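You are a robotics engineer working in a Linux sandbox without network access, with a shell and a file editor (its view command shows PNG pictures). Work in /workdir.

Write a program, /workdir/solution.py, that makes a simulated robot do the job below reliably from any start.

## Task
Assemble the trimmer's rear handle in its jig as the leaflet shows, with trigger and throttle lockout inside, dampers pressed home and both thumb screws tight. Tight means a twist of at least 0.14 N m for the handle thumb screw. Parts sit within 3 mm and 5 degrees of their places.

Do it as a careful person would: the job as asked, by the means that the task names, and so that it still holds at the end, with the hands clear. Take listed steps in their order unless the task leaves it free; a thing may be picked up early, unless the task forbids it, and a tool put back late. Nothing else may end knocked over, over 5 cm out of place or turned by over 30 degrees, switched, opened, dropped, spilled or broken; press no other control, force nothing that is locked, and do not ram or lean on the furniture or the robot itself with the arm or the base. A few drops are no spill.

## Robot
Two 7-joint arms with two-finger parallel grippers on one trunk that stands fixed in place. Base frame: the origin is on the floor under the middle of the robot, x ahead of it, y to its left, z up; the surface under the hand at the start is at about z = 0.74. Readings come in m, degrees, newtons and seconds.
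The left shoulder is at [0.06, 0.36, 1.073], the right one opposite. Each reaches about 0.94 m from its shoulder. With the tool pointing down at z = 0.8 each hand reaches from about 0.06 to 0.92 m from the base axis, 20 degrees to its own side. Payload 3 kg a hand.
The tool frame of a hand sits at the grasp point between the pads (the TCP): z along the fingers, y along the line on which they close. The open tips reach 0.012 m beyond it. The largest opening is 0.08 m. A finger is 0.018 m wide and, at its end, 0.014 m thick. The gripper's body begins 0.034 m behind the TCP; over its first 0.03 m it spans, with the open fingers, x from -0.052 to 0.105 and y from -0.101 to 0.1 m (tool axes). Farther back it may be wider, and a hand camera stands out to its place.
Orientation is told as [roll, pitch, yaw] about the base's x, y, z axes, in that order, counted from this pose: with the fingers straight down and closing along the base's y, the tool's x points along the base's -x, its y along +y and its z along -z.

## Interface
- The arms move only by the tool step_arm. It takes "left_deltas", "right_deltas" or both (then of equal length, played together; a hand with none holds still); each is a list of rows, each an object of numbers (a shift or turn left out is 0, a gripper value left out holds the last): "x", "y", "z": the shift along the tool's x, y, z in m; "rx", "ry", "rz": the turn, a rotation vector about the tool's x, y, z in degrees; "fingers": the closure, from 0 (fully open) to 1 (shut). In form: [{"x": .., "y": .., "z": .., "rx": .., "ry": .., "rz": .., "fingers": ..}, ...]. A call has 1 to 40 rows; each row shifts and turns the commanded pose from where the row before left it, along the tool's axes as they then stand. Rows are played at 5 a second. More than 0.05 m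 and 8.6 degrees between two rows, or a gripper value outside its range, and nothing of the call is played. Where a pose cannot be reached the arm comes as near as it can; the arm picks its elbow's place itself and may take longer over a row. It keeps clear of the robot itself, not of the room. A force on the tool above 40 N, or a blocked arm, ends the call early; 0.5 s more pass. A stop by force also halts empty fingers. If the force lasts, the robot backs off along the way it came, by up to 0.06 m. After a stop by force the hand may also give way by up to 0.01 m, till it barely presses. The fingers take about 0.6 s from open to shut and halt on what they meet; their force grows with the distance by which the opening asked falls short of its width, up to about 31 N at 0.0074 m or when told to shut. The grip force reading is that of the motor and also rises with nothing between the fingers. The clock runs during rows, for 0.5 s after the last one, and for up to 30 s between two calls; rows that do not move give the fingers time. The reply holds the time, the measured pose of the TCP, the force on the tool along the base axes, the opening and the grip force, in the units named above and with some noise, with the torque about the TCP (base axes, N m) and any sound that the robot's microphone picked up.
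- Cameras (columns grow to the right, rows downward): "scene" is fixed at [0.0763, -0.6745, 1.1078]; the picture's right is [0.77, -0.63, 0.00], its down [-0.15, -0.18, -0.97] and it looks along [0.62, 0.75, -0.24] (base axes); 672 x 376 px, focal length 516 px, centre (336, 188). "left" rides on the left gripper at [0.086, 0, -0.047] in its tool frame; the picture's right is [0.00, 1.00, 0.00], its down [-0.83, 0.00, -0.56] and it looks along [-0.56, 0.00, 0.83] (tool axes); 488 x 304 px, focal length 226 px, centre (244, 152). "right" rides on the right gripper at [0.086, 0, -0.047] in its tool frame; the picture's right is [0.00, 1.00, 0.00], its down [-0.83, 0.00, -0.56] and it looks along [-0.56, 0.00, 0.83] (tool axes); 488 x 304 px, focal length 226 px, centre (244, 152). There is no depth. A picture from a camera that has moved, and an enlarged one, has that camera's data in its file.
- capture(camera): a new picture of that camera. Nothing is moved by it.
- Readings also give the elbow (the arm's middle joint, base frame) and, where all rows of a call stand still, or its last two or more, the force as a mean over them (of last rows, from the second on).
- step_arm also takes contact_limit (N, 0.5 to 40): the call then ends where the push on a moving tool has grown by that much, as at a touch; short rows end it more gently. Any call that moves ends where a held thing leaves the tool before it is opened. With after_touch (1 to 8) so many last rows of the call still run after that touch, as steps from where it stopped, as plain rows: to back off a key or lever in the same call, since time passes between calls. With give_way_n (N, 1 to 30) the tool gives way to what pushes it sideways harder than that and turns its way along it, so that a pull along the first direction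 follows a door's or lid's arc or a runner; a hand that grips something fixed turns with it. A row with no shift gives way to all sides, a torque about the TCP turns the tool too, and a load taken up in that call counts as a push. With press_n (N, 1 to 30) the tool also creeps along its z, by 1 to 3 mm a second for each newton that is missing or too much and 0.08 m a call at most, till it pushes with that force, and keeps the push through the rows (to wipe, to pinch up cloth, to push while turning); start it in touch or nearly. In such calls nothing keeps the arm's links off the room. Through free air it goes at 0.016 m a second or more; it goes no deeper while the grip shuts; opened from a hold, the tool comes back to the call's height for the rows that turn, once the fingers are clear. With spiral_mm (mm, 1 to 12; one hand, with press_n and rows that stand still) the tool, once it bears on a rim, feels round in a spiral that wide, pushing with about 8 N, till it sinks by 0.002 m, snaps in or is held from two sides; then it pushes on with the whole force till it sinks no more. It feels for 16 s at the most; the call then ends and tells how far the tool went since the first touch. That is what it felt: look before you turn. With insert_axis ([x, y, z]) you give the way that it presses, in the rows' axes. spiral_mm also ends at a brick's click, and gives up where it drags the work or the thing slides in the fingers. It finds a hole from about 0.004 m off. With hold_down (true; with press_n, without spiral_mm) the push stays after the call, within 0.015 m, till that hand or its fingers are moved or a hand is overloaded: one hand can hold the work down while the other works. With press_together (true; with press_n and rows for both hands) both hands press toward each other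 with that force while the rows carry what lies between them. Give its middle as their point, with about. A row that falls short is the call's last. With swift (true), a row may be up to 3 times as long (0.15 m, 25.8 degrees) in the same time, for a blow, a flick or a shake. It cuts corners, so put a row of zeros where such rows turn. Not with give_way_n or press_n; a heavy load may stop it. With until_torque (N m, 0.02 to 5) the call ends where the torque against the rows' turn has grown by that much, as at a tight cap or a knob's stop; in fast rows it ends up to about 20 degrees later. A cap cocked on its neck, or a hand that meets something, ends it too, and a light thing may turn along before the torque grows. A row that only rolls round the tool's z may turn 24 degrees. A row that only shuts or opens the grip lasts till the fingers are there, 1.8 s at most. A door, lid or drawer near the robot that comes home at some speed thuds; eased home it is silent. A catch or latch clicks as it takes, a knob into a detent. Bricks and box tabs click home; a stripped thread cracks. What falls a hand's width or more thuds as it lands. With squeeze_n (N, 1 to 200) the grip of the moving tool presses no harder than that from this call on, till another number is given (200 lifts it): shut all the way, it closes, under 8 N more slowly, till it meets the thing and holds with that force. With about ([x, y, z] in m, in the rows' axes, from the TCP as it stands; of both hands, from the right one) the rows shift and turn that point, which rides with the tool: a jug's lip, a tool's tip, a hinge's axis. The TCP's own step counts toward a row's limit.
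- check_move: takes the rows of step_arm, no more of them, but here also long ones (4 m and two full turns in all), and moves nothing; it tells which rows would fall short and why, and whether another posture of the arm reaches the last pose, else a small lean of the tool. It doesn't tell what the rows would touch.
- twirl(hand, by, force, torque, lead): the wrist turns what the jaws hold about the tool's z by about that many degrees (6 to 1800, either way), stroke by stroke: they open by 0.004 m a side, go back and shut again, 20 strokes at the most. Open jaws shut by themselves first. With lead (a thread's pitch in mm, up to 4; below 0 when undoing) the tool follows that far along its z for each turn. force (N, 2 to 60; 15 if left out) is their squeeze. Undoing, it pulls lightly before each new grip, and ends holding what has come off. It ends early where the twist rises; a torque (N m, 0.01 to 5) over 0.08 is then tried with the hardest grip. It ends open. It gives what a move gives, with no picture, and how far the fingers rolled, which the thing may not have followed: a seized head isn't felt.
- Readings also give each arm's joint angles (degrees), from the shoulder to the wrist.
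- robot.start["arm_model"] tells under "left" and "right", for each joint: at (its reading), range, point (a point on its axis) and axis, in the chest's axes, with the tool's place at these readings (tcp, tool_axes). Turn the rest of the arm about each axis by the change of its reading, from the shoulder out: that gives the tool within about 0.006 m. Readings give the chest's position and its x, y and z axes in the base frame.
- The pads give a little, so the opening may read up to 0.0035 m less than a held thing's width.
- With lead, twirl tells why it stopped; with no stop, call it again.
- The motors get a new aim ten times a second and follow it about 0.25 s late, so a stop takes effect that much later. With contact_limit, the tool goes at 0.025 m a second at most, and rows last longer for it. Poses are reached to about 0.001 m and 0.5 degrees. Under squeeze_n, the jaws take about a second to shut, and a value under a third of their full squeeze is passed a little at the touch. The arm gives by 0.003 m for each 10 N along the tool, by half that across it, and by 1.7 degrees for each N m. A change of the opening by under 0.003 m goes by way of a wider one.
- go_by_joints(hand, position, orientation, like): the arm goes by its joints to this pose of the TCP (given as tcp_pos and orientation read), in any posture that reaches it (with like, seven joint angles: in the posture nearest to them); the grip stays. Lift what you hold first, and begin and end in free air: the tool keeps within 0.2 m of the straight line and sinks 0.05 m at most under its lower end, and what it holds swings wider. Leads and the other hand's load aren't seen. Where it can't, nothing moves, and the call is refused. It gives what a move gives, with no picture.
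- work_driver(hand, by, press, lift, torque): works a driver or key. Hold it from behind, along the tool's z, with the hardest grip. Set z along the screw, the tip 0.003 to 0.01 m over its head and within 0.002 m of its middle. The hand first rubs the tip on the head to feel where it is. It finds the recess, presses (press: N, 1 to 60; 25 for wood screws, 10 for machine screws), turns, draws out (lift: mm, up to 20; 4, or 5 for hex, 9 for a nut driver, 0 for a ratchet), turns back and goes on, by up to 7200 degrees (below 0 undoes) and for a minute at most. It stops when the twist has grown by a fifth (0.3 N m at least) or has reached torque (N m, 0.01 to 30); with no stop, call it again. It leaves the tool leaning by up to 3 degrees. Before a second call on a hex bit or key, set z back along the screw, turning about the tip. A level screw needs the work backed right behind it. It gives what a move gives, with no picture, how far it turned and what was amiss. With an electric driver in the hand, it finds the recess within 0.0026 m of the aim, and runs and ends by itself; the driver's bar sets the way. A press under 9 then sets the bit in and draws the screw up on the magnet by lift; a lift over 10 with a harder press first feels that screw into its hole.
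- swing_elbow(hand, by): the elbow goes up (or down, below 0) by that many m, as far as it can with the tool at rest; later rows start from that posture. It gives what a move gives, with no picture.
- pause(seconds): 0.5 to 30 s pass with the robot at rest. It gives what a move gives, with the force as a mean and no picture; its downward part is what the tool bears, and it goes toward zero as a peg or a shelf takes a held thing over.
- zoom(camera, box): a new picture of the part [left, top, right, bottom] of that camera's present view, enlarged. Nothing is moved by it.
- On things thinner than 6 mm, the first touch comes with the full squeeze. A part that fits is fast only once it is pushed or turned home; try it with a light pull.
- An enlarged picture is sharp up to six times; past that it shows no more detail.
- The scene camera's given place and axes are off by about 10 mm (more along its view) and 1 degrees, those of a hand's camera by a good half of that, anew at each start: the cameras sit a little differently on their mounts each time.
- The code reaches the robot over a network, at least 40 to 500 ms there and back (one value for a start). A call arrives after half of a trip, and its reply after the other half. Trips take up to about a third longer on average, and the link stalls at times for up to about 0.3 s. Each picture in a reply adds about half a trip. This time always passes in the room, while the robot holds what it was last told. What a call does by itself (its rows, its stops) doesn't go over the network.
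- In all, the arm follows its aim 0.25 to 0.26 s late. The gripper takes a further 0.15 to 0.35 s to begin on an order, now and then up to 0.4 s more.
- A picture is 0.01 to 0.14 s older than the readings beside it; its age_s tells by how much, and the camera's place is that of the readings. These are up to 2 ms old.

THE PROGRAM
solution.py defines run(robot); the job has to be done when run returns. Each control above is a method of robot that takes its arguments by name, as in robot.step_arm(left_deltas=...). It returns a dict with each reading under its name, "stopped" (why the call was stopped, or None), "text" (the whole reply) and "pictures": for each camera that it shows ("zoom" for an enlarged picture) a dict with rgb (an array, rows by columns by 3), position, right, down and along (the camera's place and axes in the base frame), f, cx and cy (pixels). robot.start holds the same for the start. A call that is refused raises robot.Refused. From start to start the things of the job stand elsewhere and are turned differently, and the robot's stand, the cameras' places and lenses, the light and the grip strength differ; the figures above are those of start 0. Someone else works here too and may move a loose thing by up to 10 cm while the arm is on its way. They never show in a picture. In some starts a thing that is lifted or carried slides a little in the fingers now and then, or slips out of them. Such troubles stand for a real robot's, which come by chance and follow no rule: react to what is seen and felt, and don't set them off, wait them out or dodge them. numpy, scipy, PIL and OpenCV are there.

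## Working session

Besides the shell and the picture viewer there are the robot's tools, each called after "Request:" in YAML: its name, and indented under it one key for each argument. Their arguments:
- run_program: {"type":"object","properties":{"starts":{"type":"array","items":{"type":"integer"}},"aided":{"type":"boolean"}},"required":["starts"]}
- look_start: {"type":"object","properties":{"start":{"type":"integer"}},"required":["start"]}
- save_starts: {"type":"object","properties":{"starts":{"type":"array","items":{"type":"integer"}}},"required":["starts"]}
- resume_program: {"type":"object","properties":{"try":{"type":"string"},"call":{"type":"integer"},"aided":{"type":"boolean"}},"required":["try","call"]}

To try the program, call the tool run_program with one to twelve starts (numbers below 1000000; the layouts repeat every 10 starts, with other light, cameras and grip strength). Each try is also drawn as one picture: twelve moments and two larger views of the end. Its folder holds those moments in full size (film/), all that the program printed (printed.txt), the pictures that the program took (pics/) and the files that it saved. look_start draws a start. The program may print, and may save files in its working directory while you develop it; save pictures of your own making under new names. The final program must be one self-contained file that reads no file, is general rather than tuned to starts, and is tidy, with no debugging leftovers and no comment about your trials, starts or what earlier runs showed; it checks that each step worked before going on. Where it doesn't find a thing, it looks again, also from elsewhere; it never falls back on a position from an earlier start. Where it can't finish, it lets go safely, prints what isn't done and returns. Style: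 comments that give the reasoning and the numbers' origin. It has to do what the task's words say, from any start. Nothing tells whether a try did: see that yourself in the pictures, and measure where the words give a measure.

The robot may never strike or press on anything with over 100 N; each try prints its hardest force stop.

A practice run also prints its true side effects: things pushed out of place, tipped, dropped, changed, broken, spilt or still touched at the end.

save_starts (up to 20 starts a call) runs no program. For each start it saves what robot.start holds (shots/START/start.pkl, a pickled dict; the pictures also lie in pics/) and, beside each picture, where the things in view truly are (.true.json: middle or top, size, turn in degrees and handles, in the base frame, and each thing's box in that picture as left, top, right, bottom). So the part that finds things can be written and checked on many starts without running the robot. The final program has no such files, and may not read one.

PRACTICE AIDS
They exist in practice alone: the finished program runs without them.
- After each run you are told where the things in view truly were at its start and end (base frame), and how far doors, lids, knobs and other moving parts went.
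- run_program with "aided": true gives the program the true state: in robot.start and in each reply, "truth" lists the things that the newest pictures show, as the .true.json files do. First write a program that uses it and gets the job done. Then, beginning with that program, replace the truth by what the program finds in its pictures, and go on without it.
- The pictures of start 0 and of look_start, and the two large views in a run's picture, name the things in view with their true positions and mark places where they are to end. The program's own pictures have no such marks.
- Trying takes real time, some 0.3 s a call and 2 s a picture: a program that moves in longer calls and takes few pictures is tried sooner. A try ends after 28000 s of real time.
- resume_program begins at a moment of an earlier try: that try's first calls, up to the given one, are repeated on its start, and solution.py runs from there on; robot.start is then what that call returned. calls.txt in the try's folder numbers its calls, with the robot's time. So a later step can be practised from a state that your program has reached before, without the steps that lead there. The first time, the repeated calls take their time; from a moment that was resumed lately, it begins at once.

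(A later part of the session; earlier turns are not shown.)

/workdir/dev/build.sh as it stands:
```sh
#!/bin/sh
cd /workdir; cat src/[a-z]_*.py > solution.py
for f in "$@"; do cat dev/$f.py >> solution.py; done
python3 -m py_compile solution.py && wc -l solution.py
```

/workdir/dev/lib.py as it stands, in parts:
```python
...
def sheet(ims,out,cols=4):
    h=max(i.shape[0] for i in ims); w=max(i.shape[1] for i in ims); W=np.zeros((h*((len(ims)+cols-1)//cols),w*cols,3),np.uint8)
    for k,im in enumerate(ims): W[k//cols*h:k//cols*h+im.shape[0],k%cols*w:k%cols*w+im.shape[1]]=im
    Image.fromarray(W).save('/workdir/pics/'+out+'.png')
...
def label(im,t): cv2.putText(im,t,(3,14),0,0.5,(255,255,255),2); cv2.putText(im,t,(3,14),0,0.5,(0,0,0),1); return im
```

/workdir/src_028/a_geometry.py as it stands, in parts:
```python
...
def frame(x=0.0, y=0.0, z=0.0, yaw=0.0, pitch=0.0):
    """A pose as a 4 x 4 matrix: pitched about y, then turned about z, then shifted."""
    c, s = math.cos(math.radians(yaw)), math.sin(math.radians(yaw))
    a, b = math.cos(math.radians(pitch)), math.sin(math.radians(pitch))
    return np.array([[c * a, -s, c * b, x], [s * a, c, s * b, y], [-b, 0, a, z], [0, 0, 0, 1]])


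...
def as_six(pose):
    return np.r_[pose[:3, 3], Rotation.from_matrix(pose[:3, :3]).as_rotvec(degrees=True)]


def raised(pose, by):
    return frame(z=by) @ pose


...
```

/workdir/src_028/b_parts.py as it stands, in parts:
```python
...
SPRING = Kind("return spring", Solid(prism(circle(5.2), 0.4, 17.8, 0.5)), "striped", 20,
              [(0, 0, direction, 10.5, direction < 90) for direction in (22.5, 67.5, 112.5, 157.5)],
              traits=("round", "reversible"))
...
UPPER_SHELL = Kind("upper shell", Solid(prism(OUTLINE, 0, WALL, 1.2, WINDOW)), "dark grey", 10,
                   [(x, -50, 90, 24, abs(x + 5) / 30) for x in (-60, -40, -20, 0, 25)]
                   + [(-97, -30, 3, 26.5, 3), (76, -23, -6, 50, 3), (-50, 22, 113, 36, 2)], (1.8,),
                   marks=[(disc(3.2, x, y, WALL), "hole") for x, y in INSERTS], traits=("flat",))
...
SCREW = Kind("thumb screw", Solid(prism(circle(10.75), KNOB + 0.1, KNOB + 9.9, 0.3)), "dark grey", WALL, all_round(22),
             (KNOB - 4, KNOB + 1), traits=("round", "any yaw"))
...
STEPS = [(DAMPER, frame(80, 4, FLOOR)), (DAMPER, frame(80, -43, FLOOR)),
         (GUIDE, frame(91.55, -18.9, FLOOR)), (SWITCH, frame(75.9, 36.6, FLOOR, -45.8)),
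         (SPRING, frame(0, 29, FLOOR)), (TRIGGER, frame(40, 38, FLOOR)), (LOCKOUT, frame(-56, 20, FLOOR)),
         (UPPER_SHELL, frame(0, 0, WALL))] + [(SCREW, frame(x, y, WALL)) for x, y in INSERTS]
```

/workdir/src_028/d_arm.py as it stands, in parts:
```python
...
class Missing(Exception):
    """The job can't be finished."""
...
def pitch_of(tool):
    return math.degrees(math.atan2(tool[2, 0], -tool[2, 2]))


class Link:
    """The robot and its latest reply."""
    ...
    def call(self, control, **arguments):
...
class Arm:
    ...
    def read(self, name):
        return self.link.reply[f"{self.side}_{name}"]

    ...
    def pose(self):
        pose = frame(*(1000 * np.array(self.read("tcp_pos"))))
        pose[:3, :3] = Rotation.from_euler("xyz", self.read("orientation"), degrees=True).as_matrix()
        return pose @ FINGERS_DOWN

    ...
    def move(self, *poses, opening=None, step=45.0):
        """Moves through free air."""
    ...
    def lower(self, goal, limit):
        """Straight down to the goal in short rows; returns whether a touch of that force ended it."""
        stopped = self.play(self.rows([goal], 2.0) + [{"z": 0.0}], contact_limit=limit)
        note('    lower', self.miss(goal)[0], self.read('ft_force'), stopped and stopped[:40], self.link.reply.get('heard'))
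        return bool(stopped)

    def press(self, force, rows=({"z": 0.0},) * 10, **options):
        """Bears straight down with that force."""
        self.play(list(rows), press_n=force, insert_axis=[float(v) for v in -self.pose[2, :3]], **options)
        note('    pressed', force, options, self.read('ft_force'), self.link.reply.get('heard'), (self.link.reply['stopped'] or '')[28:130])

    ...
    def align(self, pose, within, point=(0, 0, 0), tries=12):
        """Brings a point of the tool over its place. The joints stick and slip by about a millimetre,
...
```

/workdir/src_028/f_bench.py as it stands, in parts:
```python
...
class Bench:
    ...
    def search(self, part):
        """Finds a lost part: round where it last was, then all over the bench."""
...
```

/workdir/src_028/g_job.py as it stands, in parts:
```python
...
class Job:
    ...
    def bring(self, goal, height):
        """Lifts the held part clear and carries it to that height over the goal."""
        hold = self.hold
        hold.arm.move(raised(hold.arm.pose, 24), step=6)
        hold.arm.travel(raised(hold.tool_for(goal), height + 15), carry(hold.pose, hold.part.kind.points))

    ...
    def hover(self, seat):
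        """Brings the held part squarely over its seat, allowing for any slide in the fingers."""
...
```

View /workdir/pics/a.png

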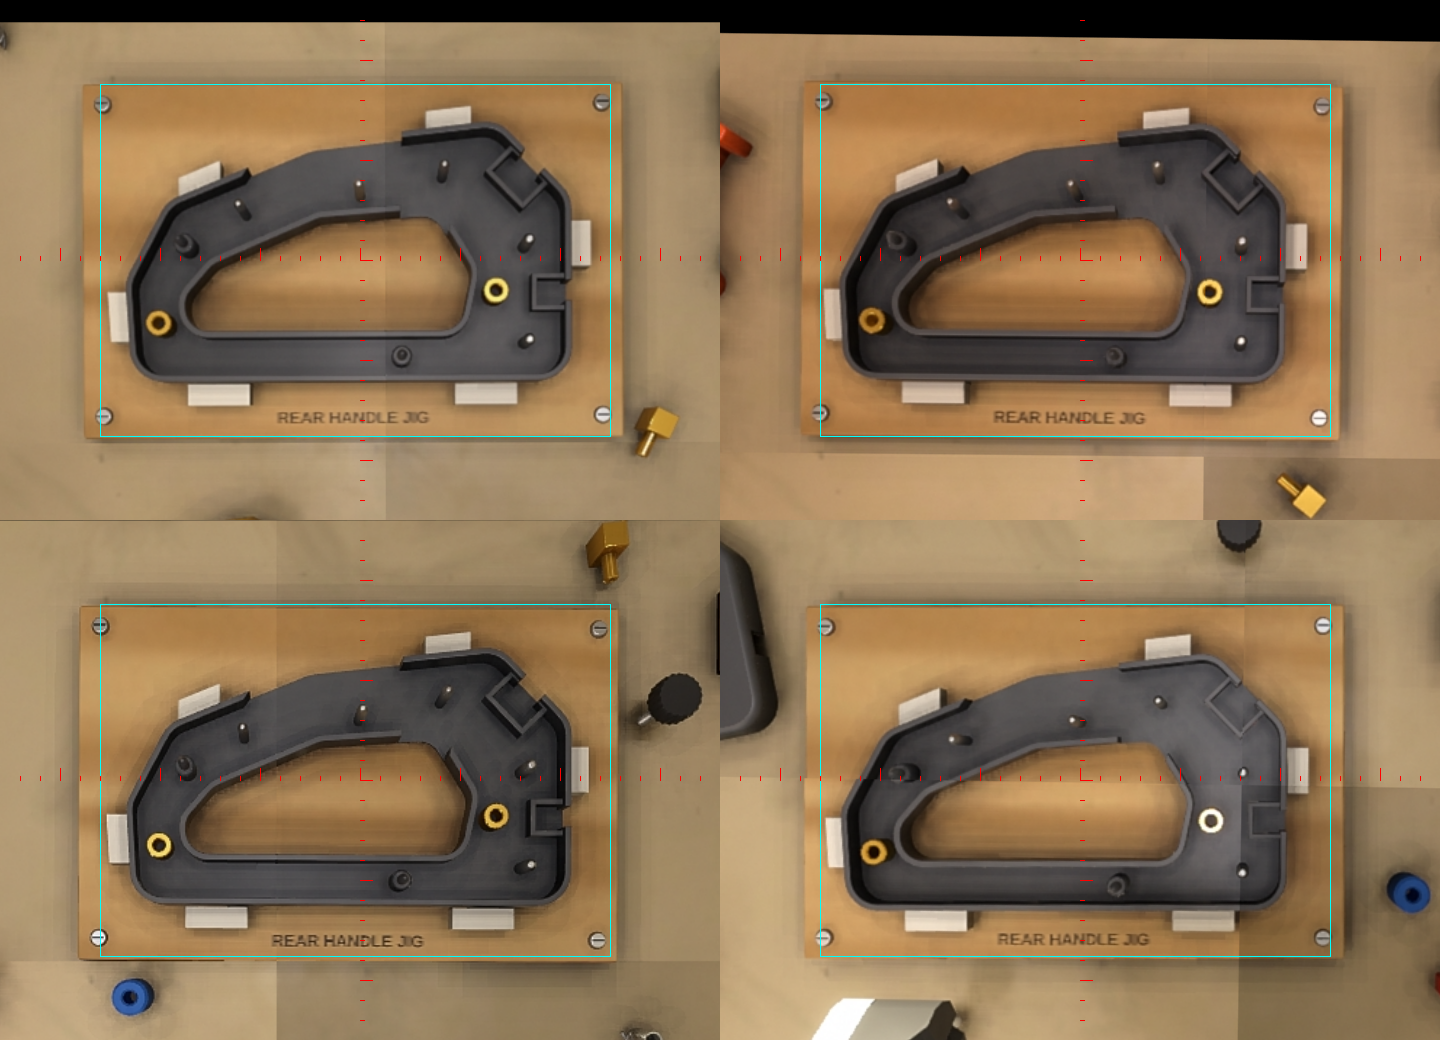

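```bash
cd /workdir; ls runs/029_start42/pics | grep png | sed -n '135,175p' | tr '\n' ' '; grep -n -E "sits upper|share|calibrated|shell " runs/029_start42/printed.txt | tail -22 | cut -c1-220;  cat runs/029_start42/pics/$(ls runs/029_start42/pics | grep json | sed -n 150p)
```

```text
460_zoom.png 462_zoom.png 466_zoom.png 476_zoom.png 481_zoom.png 489_zoom.png 492_zoom.png 496_zoom.png 499_zoom.png 503_zoom.png 508_zoom.png 512_zoom.png 517_zoom.png 525_zoom.png 528_zoom.png 533_zoom.png 536_zoom.png 541_zoom.png 545_zoom.png 552_zoom.png 557_zoom.png 571_zoom.png 583_zoom.png 584_zoom.png 585_zoom.png 586_zoom.png 588_zoom.png 589_zoom.png 590_zoom.png 591_zoom.png 593_zoom.png 595_zoom.png 597_zoom.png 606_zoom.png 609_zoom.png 611_zoom.png 616_zoom.png 175:  share 0.8888888888888888
177:  share 0.9385964912280702
179:  share 0.8623853211009175
181:  share 0.9911504424778761
183:  share 1.0
213:  shell [ 8.18141459e+02 -2.03963568e+02  7.52290945e+02  2.95375778e-03
216:  share 0.8567708333333334
218:  share 0.95
220:  share 0.9298245614035088
222:  share 0.9174311926605505
224:  share 1.0
226:  share 1.0
231:plan upper shell left via [700.  45.] lean 0 cost 11.504767553490943 pitch -11.999977872785992 -12.0 yaw -0.0 grip [-61.34555397 -50.          14.68128551] 24
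232:  measured upper shell 1 [ 8.87243264e+02  6.54554892e+01  7.40363621e+02 -6.28693519e-04
234:plan upper shell left via [700.  45.] lean 0 cost 10.982971486226505 pitch -12.00027837955539 -12.0 yaw -0.0 grip [-61.34555397 -50.          14.68128551] 24
236:  measured upper shell 2 [ 8.87148338e+02  6.55170226e+01  7.40387395e+02 -1.04252145e-03
242:plan upper shell right direct cost 1.233434829789091 pitch 6.918664230657717e-16 -0.002441488778757588 yaw 180.0 grip [  0.  -50.   13.8] 24
243:  measured upper shell 1 [ 7.01591644e+02  4.38658827e+01  7.40256903e+02 -3.85458572e-04
245:plan upper shell right direct cost 0.4092496981821517 pitch -0.00011793326758434694 -0.002441488778757588 yaw 180.0 grip [  0.  -50.   13.8] 24
247:  measured upper shell 2 [ 7.01836258e+02  4.38509101e+01  7.40258179e+02 -1.32928968e-03
256:  share 0.819672131147541
257:  sits upper shell [0.17878365 0.26540349 0.10549593] -0.2311714214851861 time 544.0
{"position": [0.6128, -0.1589, 0.8219], "right": [-0.2572, 0.9664, -0.0034], "down": [0.8074, 0.2168, 0.5488], "along": [0.531, 0.1384, -0.836], "f": 603.5, "cx": 226.7, "cy": -101.3, "age_s": 0.03}
```

```bash
cd /workdir; cat > dev/t55.py <<'EOF'
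from lib import *
ims=[]
for n in sys.argv[2:]:
    im=np.array(Image.open(f'/workdir/runs/{sys.argv[1]}/pics/{n}_zoom.png').convert('RGB'))
    ims.append(label(np.ascontiguousarray((255*(im/255.)**.6).astype(np.uint8)[::-1,::-1]),n))
sheet(ims,'a',3)
EOF
cd dev; ./py t55.py 029_start42 460 462 466 476 481 489; sed -n '250,257p' ../runs/029_start42/printed.txt | cut -c1-200;  sed -n '213,215p' ../runs/029_start42/printed.txt | cut -c1-200; sed -n '318,400p' ../runs/029_start42/printed.txt | grep -E "gap|Trying|hold" | cut -c1-170
```

```text
  in hand [-0.20367166  0.466573    0.02702626  0.02132045  0.2770901  -0.26547724] 0.9243498817966903
  hold [0. 0.] 0.98353434 0.98353434 fit [ 0.04357646  0.20059567  1.4424875   1.04431595  0.7944038  -0.15827948] 0.7364705882352941 23.599999999999998
  hold [0. 0.] 0.9269087 0.9269087 fit [ 0.01058507  0.14229217  1.59511401  1.13675722  0.93449591 -0.08464104] 0.702576112412178 23.599999999999998
  aligned [ 0.18384435  0.28137492 -0.86839365] 0.24315249783560358
    lower [ 0.40337437 -0.20802862 -2.30136003] [-1.5, 0.6, 1.3] stopped in row 9 (right hand): the force None
  gap 0.30136002632843883 [ 0.40337437 -0.20802862 -0.30136003]
  share 0.819672131147541
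  sits upper shell [0.17878365 0.26540349 0.10549593] -0.2311714214851861 time 544.0
  shell [ 8.18141459e+02 -2.03963568e+02  7.52290945e+02  2.95375778e-03
  8.80414574e-04 -9.01018532e+01] 0.8423645320197044 change [-9.91858399e-01  2.40009236e-01 -7.46175636e-04  1.44018415e-04
  3.12961211e-04 -1.28611497e-01]
  gap 12.991671840391746 [  2.01748238   0.021861   -12.99167184]
  hold [0. 0.] 0.74735355 0.74735355 fit [-0.83638206  0.0851897   0.57501004  0.17975893 -0.1656967   0.00258663] 0.9827586206896551 20.8
  gap 13.791671840391814 [ -3.48251762  -0.778139   -13.79167184]
Trying again: the thumb screw doesn't go in.
  hold [0. 0.] 0.86841995 0.86841995 fit [-0.43633346  0.04210629  0.11772156 -0.43814795  0.79671092  0.06270205] 0.9304347826086956 20.8
  hold [0. 0.] 0.6724083 0.6724083 fit [-0.47642628  0.04834471  0.29270992  0.3287308  -0.42984866  0.03419982] 0.7787610619469026 20.5
  hold [0. 0.] 0.75295985 0.75295985 fit [-0.9047614   0.09875607  0.63709187  0.19700524 -0.39260886  0.05519951] 0.9736842105263158 20.5
  gap 14.174287109411694 [ -0.15944262  -0.5902006  -14.17428711]
  hold [0. 0.] 0.746528 0.746528 fit [-0.88151453  0.09837807  0.61922314  0.18955732 -0.34613479  0.05021747] 0.9736842105263158 20.5
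  gap 13.274287109411716 [ 2.34055738e+00  9.79939969e-03 -1.32742871e+01]
  hold [0. 0.] 0.73633343 0.73633343 fit [-0.8387677   0.08163969  0.58592012  0.11599133 -0.21078242  0.03900758] 0.9736842105263158 20.5
  gap 14.07428710941167 [-2.25944262e+00  9.79939969e-03 -1.40742871e+01]
Trying again: the thumb screw doesn't go in.
  hold [0.86514953 0.14419159] 0.50789213 0.567162 fit [-0.71922015  0.00080871  0.15216252 -0.28914665  0.50897702 -0.03731993] 0.8521739130434782 20.8
  hold [0.14419159 0.        ] 0.3131068 0.3293963 fit [-0.36381008 -0.0352535  -0.43959462  0.04496378 -0.32296076 -0.07943107] 0.4369747899159664 20.6
  hold [0.14419159 0.        ] 0.31434003 0.32273713 fit [-0.17756295 -0.0301324  -0.37792259  0.0587377  -0.36995484 -0.05916193] 0.36885245901639346 20.6
  gap 3.0958108611167745 [ 0.44819957 -0.55620025 -3.09581086]
```

View /workdir/pics/a.png

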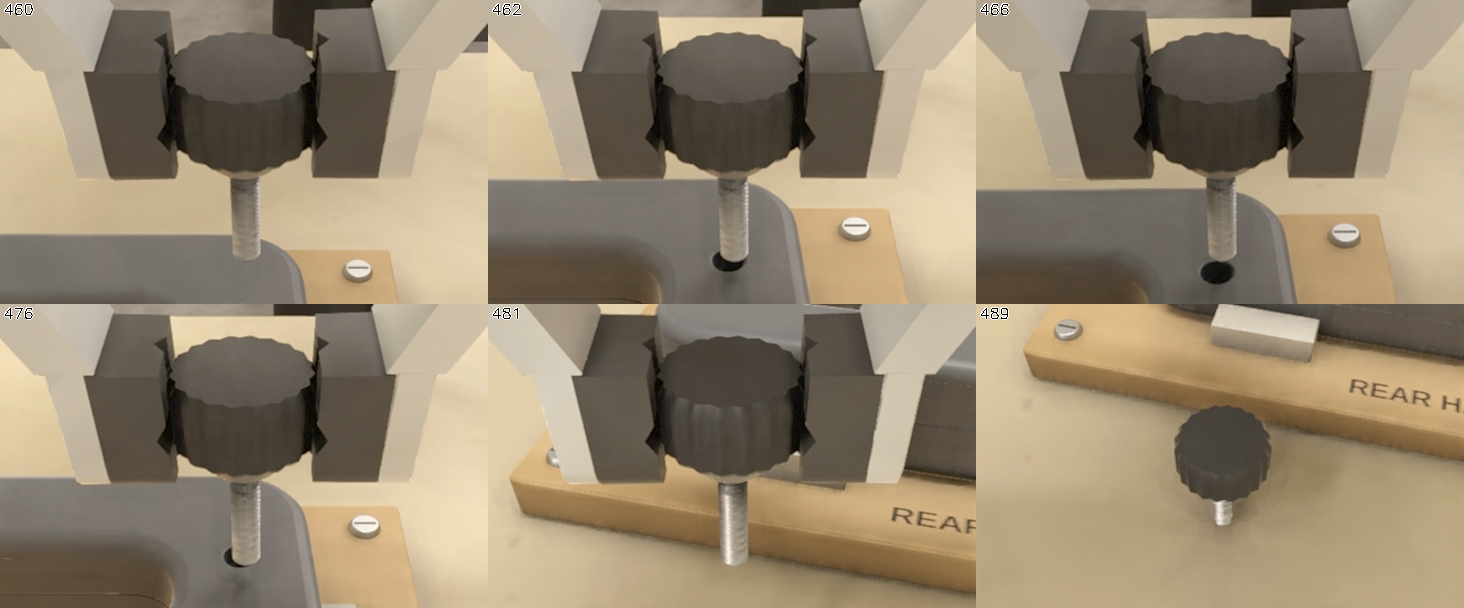

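```bash
cd /workdir; cat > dev/t56.py <<'EOF'
import glob,re
for f in sorted(glob.glob('/workdir/runs/0[12]*/notes.txt')):
    L=open(f).read().splitlines(); out=[]; on=False
    for l in L:
        if ' plan ' in l or l.strip().split()[1:2]==['plan']:
            on='thumb screw' in l and 'direct' in l
            if on: m=re.search(r'pitch (\S+) (\S+)',l); tag=f'[{float(m[1]):.0f}/{float(m[2]):.0f}]'; first=True; shut=False
        elif on and ' shut ' in l: shut=True; out.append(' '+tag)
        elif on and shut and 'pressed' in l and 'spiral' in l: out.append('s')
        elif on and shut and ' gap ' in l: out.append(f'{float(l.split()[2]):.0f},')
    if out: print(f.split('/')[3],''.join(out)[:170])
EOF
python3 dev/t56.py
```

```text
Traceback (most recent call last):
  File "/workdir/dev/t56.py", line 7, in <module>
    if on: m=re.search(r'pitch (\S+) (\S+)',l); tag=f'[{float(m[1]):.0f}/{float(m[2]):.0f}]'; first=True; shut=False
                                                                          ~~~~~^^^^^^
ValueError: could not convert string to float: 'grip'
```

```bash
cd /workdir; sed -i "s/tag=f'\[{float(m\[1\]):.0f}\/{float(m\[2\]):.0f}\]'/tag=f'[{float(m[1]):.0f}]'/" dev/t56.py; python3 dev/t56.py
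```

```text
013_start0  [30]s [24]
013_start4  [0] [6]s
017_start7  [-0]-1, [-0]-2,
018_start1  [6]-2, [12]s-2,
018_start3  [-0]s-2, [0]-1,
023_start10  [30]-1, [24]-1,
023_start12  [36]-1, [0]
023_start14  [0]-2, [6]s-2,
024_start16  [0] [-18]-1, [-30]s13,s13,s12, [-36]s-5,
025_start19  [0]
026_start17  [0] [36]s-2, [0] [0]s-3,
027_start27  [0] [0]-1, [0] [30]s7,s-3, [-30]s-5, [-30]
027_start29  [0] [-24]s9,s-5, [-24]
028_start31  [6] [24]13,13,13, [-24]12,12,12, [24]13,13,13, [-24]13,13,13, [24]15,14,15, [-24]13,13,13, [24]13,13,13,
028_start32  [30]3, [-30]2,
028_start33  [-0] [30]14,14,13, [-30]13,1, [-0]
028_start34  [0] [24]3, [6]
028_start36  [0]
028_start38  [-0] [24]4, [0] [24]3,
028_start40  [30]
028_start41  [6] [30]4, [12] [24]13,13,13, [-24]13,13,13,
```

```bash
cd /workdir; grep zoom runs/029_start42/calls.txt | awk '$1>380{printf "%s ", $1}'; echo; ls runs/029_start42/pics | grep png | awk -F_ '$1>410{printf "%s ", $1}'; echo; grep -h "pressed 12 {'spiral" runs/0[12]*/notes.txt | tail -12 | cut -c1-220; cat dev/rec.py | head -70; cat dev/mk_drop.sh; cat dev/drop*.py | head -80
```

```text
381 387 404 408 411 414 416 420 429 434 442 445 449 452 456 460 464 469 477 480 485 488 492 496 503 508 522 533 534 535 536 538 539 540 541 543 545 547 555 558 560 565 
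412 418 422 424 430 450 454 457 460 462 466 476 481 489 492 496 499 503 508 512 517 525 528 533 536 541 545 552 557 571 583 584 585 586 588 589 590 591 593 595 597 606 609 611 616 
167     pressed 12 {'spiral_mm': 3} [0.1, 0.0, 1.4] None d): it sank and bears again, or is held from two sides; the commanded pose is now the measured one
170     pressed 12 {'spiral_mm': 3} [0.2, -1.5, 0.9] None d): it sank and bears again, or is held from two sides; the commanded pose is now the measured one
648     pressed 12 {'spiral_mm': 3} [-0.6, 0.8, 1.8] None d): it sank and bears again, or is held from two sides; the commanded pose is now the measured one
663     pressed 12 {'spiral_mm': 4} [0.2, 0.8, 1.0] None d): it sank and bears again, or is held from two sides; the commanded pose is now the measured one
712     pressed 12 {'spiral_mm': 3} [-0.3, 0.2, 0.7] None ): it sank and bears again, or is held from two sides; the commanded pose is now the measured one
146     pressed 12 {'spiral_mm': 3} [-1.5, 0.2, 1.4] None ): it sank and bears again, or is held from two sides; the commanded pose is now the measured one
816     pressed 12 {'spiral_mm': 3} [-1.8, -5.6, 8.6] None 
830     pressed 12 {'spiral_mm': 4} [-0.8, -0.2, 1.8] None d): it sank and bears again, or is held from two sides; the commanded pose is now the measured one
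259     pressed 12 {'spiral_mm': 3} [-0.1, -0.8, 3.0] None d): it sank and bears again, or is held from two sides; the commanded pose is now the measured one
141     pressed 12 {'spiral_mm': 3} [0.7, 1.1, -0.2] None d): it sank and bears again, or is held from two sides; the commanded pose is now the measured one
300     pressed 12 {'spiral_mm': 3} [-0.6, 0.1, 1.7] None d): it sank and bears again, or is held from two sides; the commanded pose is now the measured one
407     pressed 12 {'spiral_mm': 3} [0.4, -0.3, 2.0] None d): it sank and bears again, or is held from two sides; the commanded pose is now the measured one


# ---- development only: records every reply, view and fit
import pickle as _pk, time as _tm, traceback as _tb, sys as _sys
_run=run; _VIEWS=[]; _FITS=[]; _JOB=[]; _REC=[]
class _Rec:
    def __init__(s,robot): s._r=robot; s.start=robot.start; s.Refused=robot.Refused; s.log=[]
    def __getattr__(s,name):
        def f(**k):
            try: r=getattr(s._r,name)(**k)
            except s._r.Refused as e: s.log.append((name,k,str(e))); raise
            q=dict(r); q['pictures']={n:dict(p,rgb=cv2.imencode('.png',p['rgb'])[1]) for n,p in r['pictures'].items()} if name=='zoom' else {}
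            s.log.append((name,k,q)); return r
        return f
_vi=View.__init__
def _vinit(s,arm,tiles):
    _vi(s,arm,tiles); s.id=len(_VIEWS); n=len(_REC[0].log)
    _VIEWS.append((arm.side,list(range(n-len(tiles),n)),_sys._getframe(1 if _sys._getframe(1).f_code.co_name[:4]!='look' else 2).f_code.co_name))
View.__init__=_vinit
_refine=refine
_recog=recognise
def recognise(kind,views,guess,heights):
    n=len(_FITS); out=_recog(kind,views,guess,heights); del _FITS[n:]
    _FITS.append((kind.name,[v.id for v in views],guess,(),{"parts":[(p.kind.name,p.pose,p.lost) for p in _JOB[0].bench.parts]},out[::-1],"recognise")); return out
def refine(kind,views,pose,*a,**k):
    out=_refine(kind,views,pose,*a,**k)
    _FITS.append((kind.name,[v.id for v in views],pose,a,{},out,_sys._getframe(1).f_code.co_name)); return out
_ji=Job.__init__
def _jinit(s,robot): _ji(s,robot); _JOB.append(s)
Job.__init__=_jinit
def _meta():
    j=_JOB[0]
    return dict(views=_VIEWS,fits=_FITS,jig=j.bench.jig,offsets={a.side:a.offset for a in j.arms},arms={a.side:(a.mount,None,a.table_colour) for a in j.arms},parts=[(p.kind.name,p.pose,p.seat) for p in j.bench.parts],others=j.bench.others,bare=j.bench.bare)
def run(robot):
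    rec=_Rec(robot); _REC.append(rec); t=_tm.process_time()
    try: _run(rec)
    except Exception as e: print(repr(e)); note(_tb.format_exc())
    print('calls',len(rec.log),'cpu',round(_tm.process_time()-t,1))
    import resource; print('MB',resource.getrusage(resource.RUSAGE_SELF).ru_maxrss//1024)
    _pk.dump((robot.start,rec.log),open('log.pkl','wb')); _pk.dump(_meta(),open('meta.pkl','wb'))
    open('notes.txt','w').write('\n'.join(_NOTES)+'\n')
_NOTES=[]
def note(*things):
    def s(t):
        if isinstance(t,np.ndarray): return '['+' '.join(f'{v:.2f}'.rstrip('0').rstrip('.') for v in t.ravel())+']'
        if isinstance(t,(float,np.floating)): return f'{t:.2f}'
        return str(t)
    _NOTES.append(f'{len(_REC[0].log):3d} '+' '.join(map(s,things)))
#!/bin/sh
# mk_drop.sh "[(kinds,modes,times,prob),...]" seed cap
/workdir/dev/build.sh rec drop; echo "_CONFIGS=$1; _SEED=${2:-0}; _CAP=${3:-600}" >> /workdir/solution.py
cd /workdir; dev/py -c "exec(open(\"/workdir/solution.py\").read())"


# ---- development only: lets parts fall on purpose, to practise the recovery
import random as _rnd
_ji2=Job.__init__
def _jinit2(s,robot):
    global _KINDS,_MODES,_TIMES,_P,TRIES
    _ji2(s,robot)
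    k,m,_TIMES,_P=_CONFIGS[_rnd.Random(int(1e4*robot.start['left_tcp_pos'][0])+_SEED).randrange(len(_CONFIGS))]
    _KINDS,_MODES=k.split(','),m.split(','); TRIES=max(20,6*_TIMES+8); note('CONFIG',k,m,_TIMES,_P)
Job.__init__=_jinit2
_bring=Job.bring; _DROPS={}; _N=[0]
def bring(self,goal,height):
    hold=self.hold; kind=hold.part.kind; arm=hold.arm
    rng=_rnd.Random(int(1e4*self.link.robot.start['left_tcp_pos'][0])+1000*_N[0]+100000*_SEED)
    _N[0]+=1
    if _DROPS.get(id(hold.part),0)<_TIMES and (kind.name in _KINDS or _KINDS==['all']) and hold.upright and rng.random()<_P:
        _DROPS[id(hold.part)]=_DROPS.get(id(hold.part),0)+1
        mode=rng.choice(_MODES)
        arm.move(raised(arm.pose,24),step=6)
        load=carry(hold.pose,kind.solid.vertices)
        if mode=='lie':
            rest=self.bench.rests(hold.part,self.bench.heights(hold.part))[0]
            p=pitch_of(arm.pose)
            opts=[hand(*rest[:2,3],TABLE+(48 if kind is not SCREW else 55),yaw,p+55 if p<15 else p-50) for yaw in range(0,360,20)]
            arm.travel(rng.choice([o for o in opts if arm.reaches(o) and arm.stretch(o)<690]),load)
            rows=[{'fingers':0.4}]
        elif mode=='way':
            rows=arm.rows(arm.route(raised(hold.tool_for(goal),height+15),load),22.5)
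            k=rng.randrange(min(len(rows)-1,max(2,len(rows)//3)),len(rows)); arm.play(rows[:max(0,k-39)]); rows=rows[max(0,k-39):k+1]; rows[max(0,len(rows)-2)]['fingers']=0.2
        else:
            arm.travel(frame(rng.uniform(-8,8),rng.uniform(-8,8),height+rng.uniform(0,15))@hold.tool_for(goal),load); rows=[{'fingers':0.4}]
        arm.play(rows); note('DROPPED',kind.name,mode); arm.play([{'fingers':1.0},{'z':0.}])
    _bring(self,goal,height)
Job.bring=bring
_open=Job.open_steps
_attempt=Job.attempt
def attempt(self,kind,seat):
    if len(_REC[0].log)>_CAP: raise Missing('cap')
    return _attempt(self,kind,seat)
Job.attempt=attempt
_locate=Bench.locate
def locate(self,kind,point):
    if len(_REC[0].log)>_CAP+40: raise Missing('cap')
    return _locate(self,kind,point)
Bench.locate=locate
_search=Bench.search
def search(self,part):
    for n,k,r in _REC[0].log[-12:]:
        if isinstance(r,dict):
            T=r.get('truth',[]); T=T if isinstance(T,list) else T.get('things',T)
            if any(t['centre'][2]<0.5 for t in T): raise Missing('floor')
    return _search(self,part)
Bench.search=search
def open_steps(self): return [k for k in _open(self) if _KINDS==['all'] or STEPS[k][0].name in _KINDS or STEPS[k][0].name+'-' in _KINDS]
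Job.open_steps=open_steps
```

```bash
cd /workdir; cat > dev/x_spiral.py <<'EOF'


def note(*a): pass
def run(robot):
    link=Link(robot); arm=Arm(link,'right')
    link.call('pause',seconds=0.5)
    def truth():
        T=link.reply.get('truth',[]); T=T if isinstance(T,list) else T.get('things',T)
        return [(t['name'][-6:],*[round(1000*v) for v in t['centre']],t.get('yaw'),t.get('tilt')) for t in T if 'thumb' in t['name'] or 'return' in t['name'] or 'upper' in t['name']]
    home=arm.pose; print(as_six(home).round(1),truth())
    for force,sp,dx,dy in [(3,1,6,0),(2,1,6,0),(3,3,0,0),(3,3,2,0),(3,3,-2,0),(3,4,0,2),(2,4,2,2),(2,4,-2,-2),(2,4,0,0),(4,4,3,0)]:
        over=frame(dx,dy)@home
        arm.move(over); arm.align(over,0.45,tries=6)
        t=link.reply['time_s']
        hit=arm.lower(raised(over,-14),2)
        a=(arm.pose[:3,3]-home[:3,3]).round(1)
        if hit:
            arm.press(force,spiral_mm=sp)
        print(force,sp,dx,dy,'touch',a,'end',(arm.pose[:3,3]-home[:3,3]).round(1),arm.read('ft_force'),round(link.reply['time_s']-t,1),truth())
        if hit: print('    ',link.reply['text'].split('chest axes')[1].split('\n',1)[1][:420].replace('\n',' | '))
        arm.move(raised(arm.pose,home[2,3]-arm.pose[2,3]),step=6)
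EOF
dev/build.sh x_spiral
```

```text
2103 solution.py
```

Request:
resume_program:
  try: "029_start42"
  call: 416
  aided: true

```text
start 42: the program crashed; ended at 617 s after 4 calls; force stops 0; side effects: none; picture: runs/030_start42/film.png
truly, at the start (base frame, m): upper handle shell middle [0.886, 0.07, 0.747], turned -78.0 degrees; throttle trigger middle [0.727, 0.025, 0.749], turned 168.0 degrees; throttle lockout lever middle [0.681, 0.173, 0.749], turned 131.0 degrees; return spring middle [0.621, -0.096, 0.749], turned 80.0 degrees; stop switch middle [0.716, -0.394, 0.749], turned -2.0 degrees; throttle cable guide middle [0.643, -0.286, 0.749], turned -61.0 degrees; vibration damper middle [0.614, -0.239, 0.749], turned 57.0 degrees; vibration damper middle [0.763, -0.367, 0.749], turned -168.0 degrees; handle thumb screw middle [0.695, -0.138, 0.757], turned 35.0 degrees; handle thumb screw middle [0.939, -0.282, 0.757], turned 42.0 degrees; line eyelet middle [0.715, -0.61, 0.75], turned -90.0 degrees; lower handle shell middle [0.819, -0.199, 0.763], turned -90.0 degrees; screw block middle [0.9, -0.45, 0.753], turned -90.0 degrees; line eyelet middle [0.715, -0.685, 0.75], turned -84.0 degrees
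truly, at the end (base frame, m): upper handle shell middle [0.886, 0.07, 0.747], turned -78.0 degrees; throttle trigger middle [0.73, 0.026, 0.749], turned 170.0 degrees; throttle lockout lever middle [0.862, -0.181, 0.771], turned -86.0 degrees; return spring middle [0.847, -0.205, 0.765], turned -90.0 degrees; stop switch middle [0.858, -0.285, 0.765], turned -136.0 degrees; throttle cable guide middle [0.799, -0.302, 0.765], turned -90.0 degrees; vibration damper middle [0.775, -0.285, 0.767], turned -121.0 degrees; vibration damper middle [0.822, -0.285, 0.766], turned 161.0 degrees; handle thumb screw middle [0.695, -0.138, 0.757], turned 35.0 degrees; handle thumb screw middle [0.951, -0.227, 0.757], turned -64.0 degrees; lower handle shell middle [0.818, -0.2, 0.763], turned -90.0 degrees; leaflet middle [1.116, -0.225, 0.873], turned -101.0 degrees; screw block middle [0.9, -0.45, 0.753], turned -90.0 degrees; scrap tray middle [0.86, 0.66, 0.754], turned -90.0 degrees; cracked pulley middle [0.845, 0.495, 0.756], turned -90.0 degrees; line eyelet middle [0.715, -0.61, 0.75], turned -90.0 degrees
[ 854.2 -209.9  845.1   21.2  178.7    1.6] [(' shell', 886, 70, 747, -78.0, 0), ('spring', 847, -205, 765, -90.0, 0), (' screw', 695, -138, 757, 35.0, 0), (' screw', 951, -227, 757, -64.0, 180)]
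Traceback (most recent call last):
  File "solution.py", line 2095, in run
    arm.move(over); arm.align(over,0.45,tries=6)
    ~~~~~~~~^^^^^^
  File "solution.py", line 881, in move
    raise Trouble(f"the {self.side} arm fell {np.linalg.norm(shift):.0f} mm and {angle:.0f} degrees short")
<run_path>.Trouble: the right arm fell 6 mm and 0 degrees short
```

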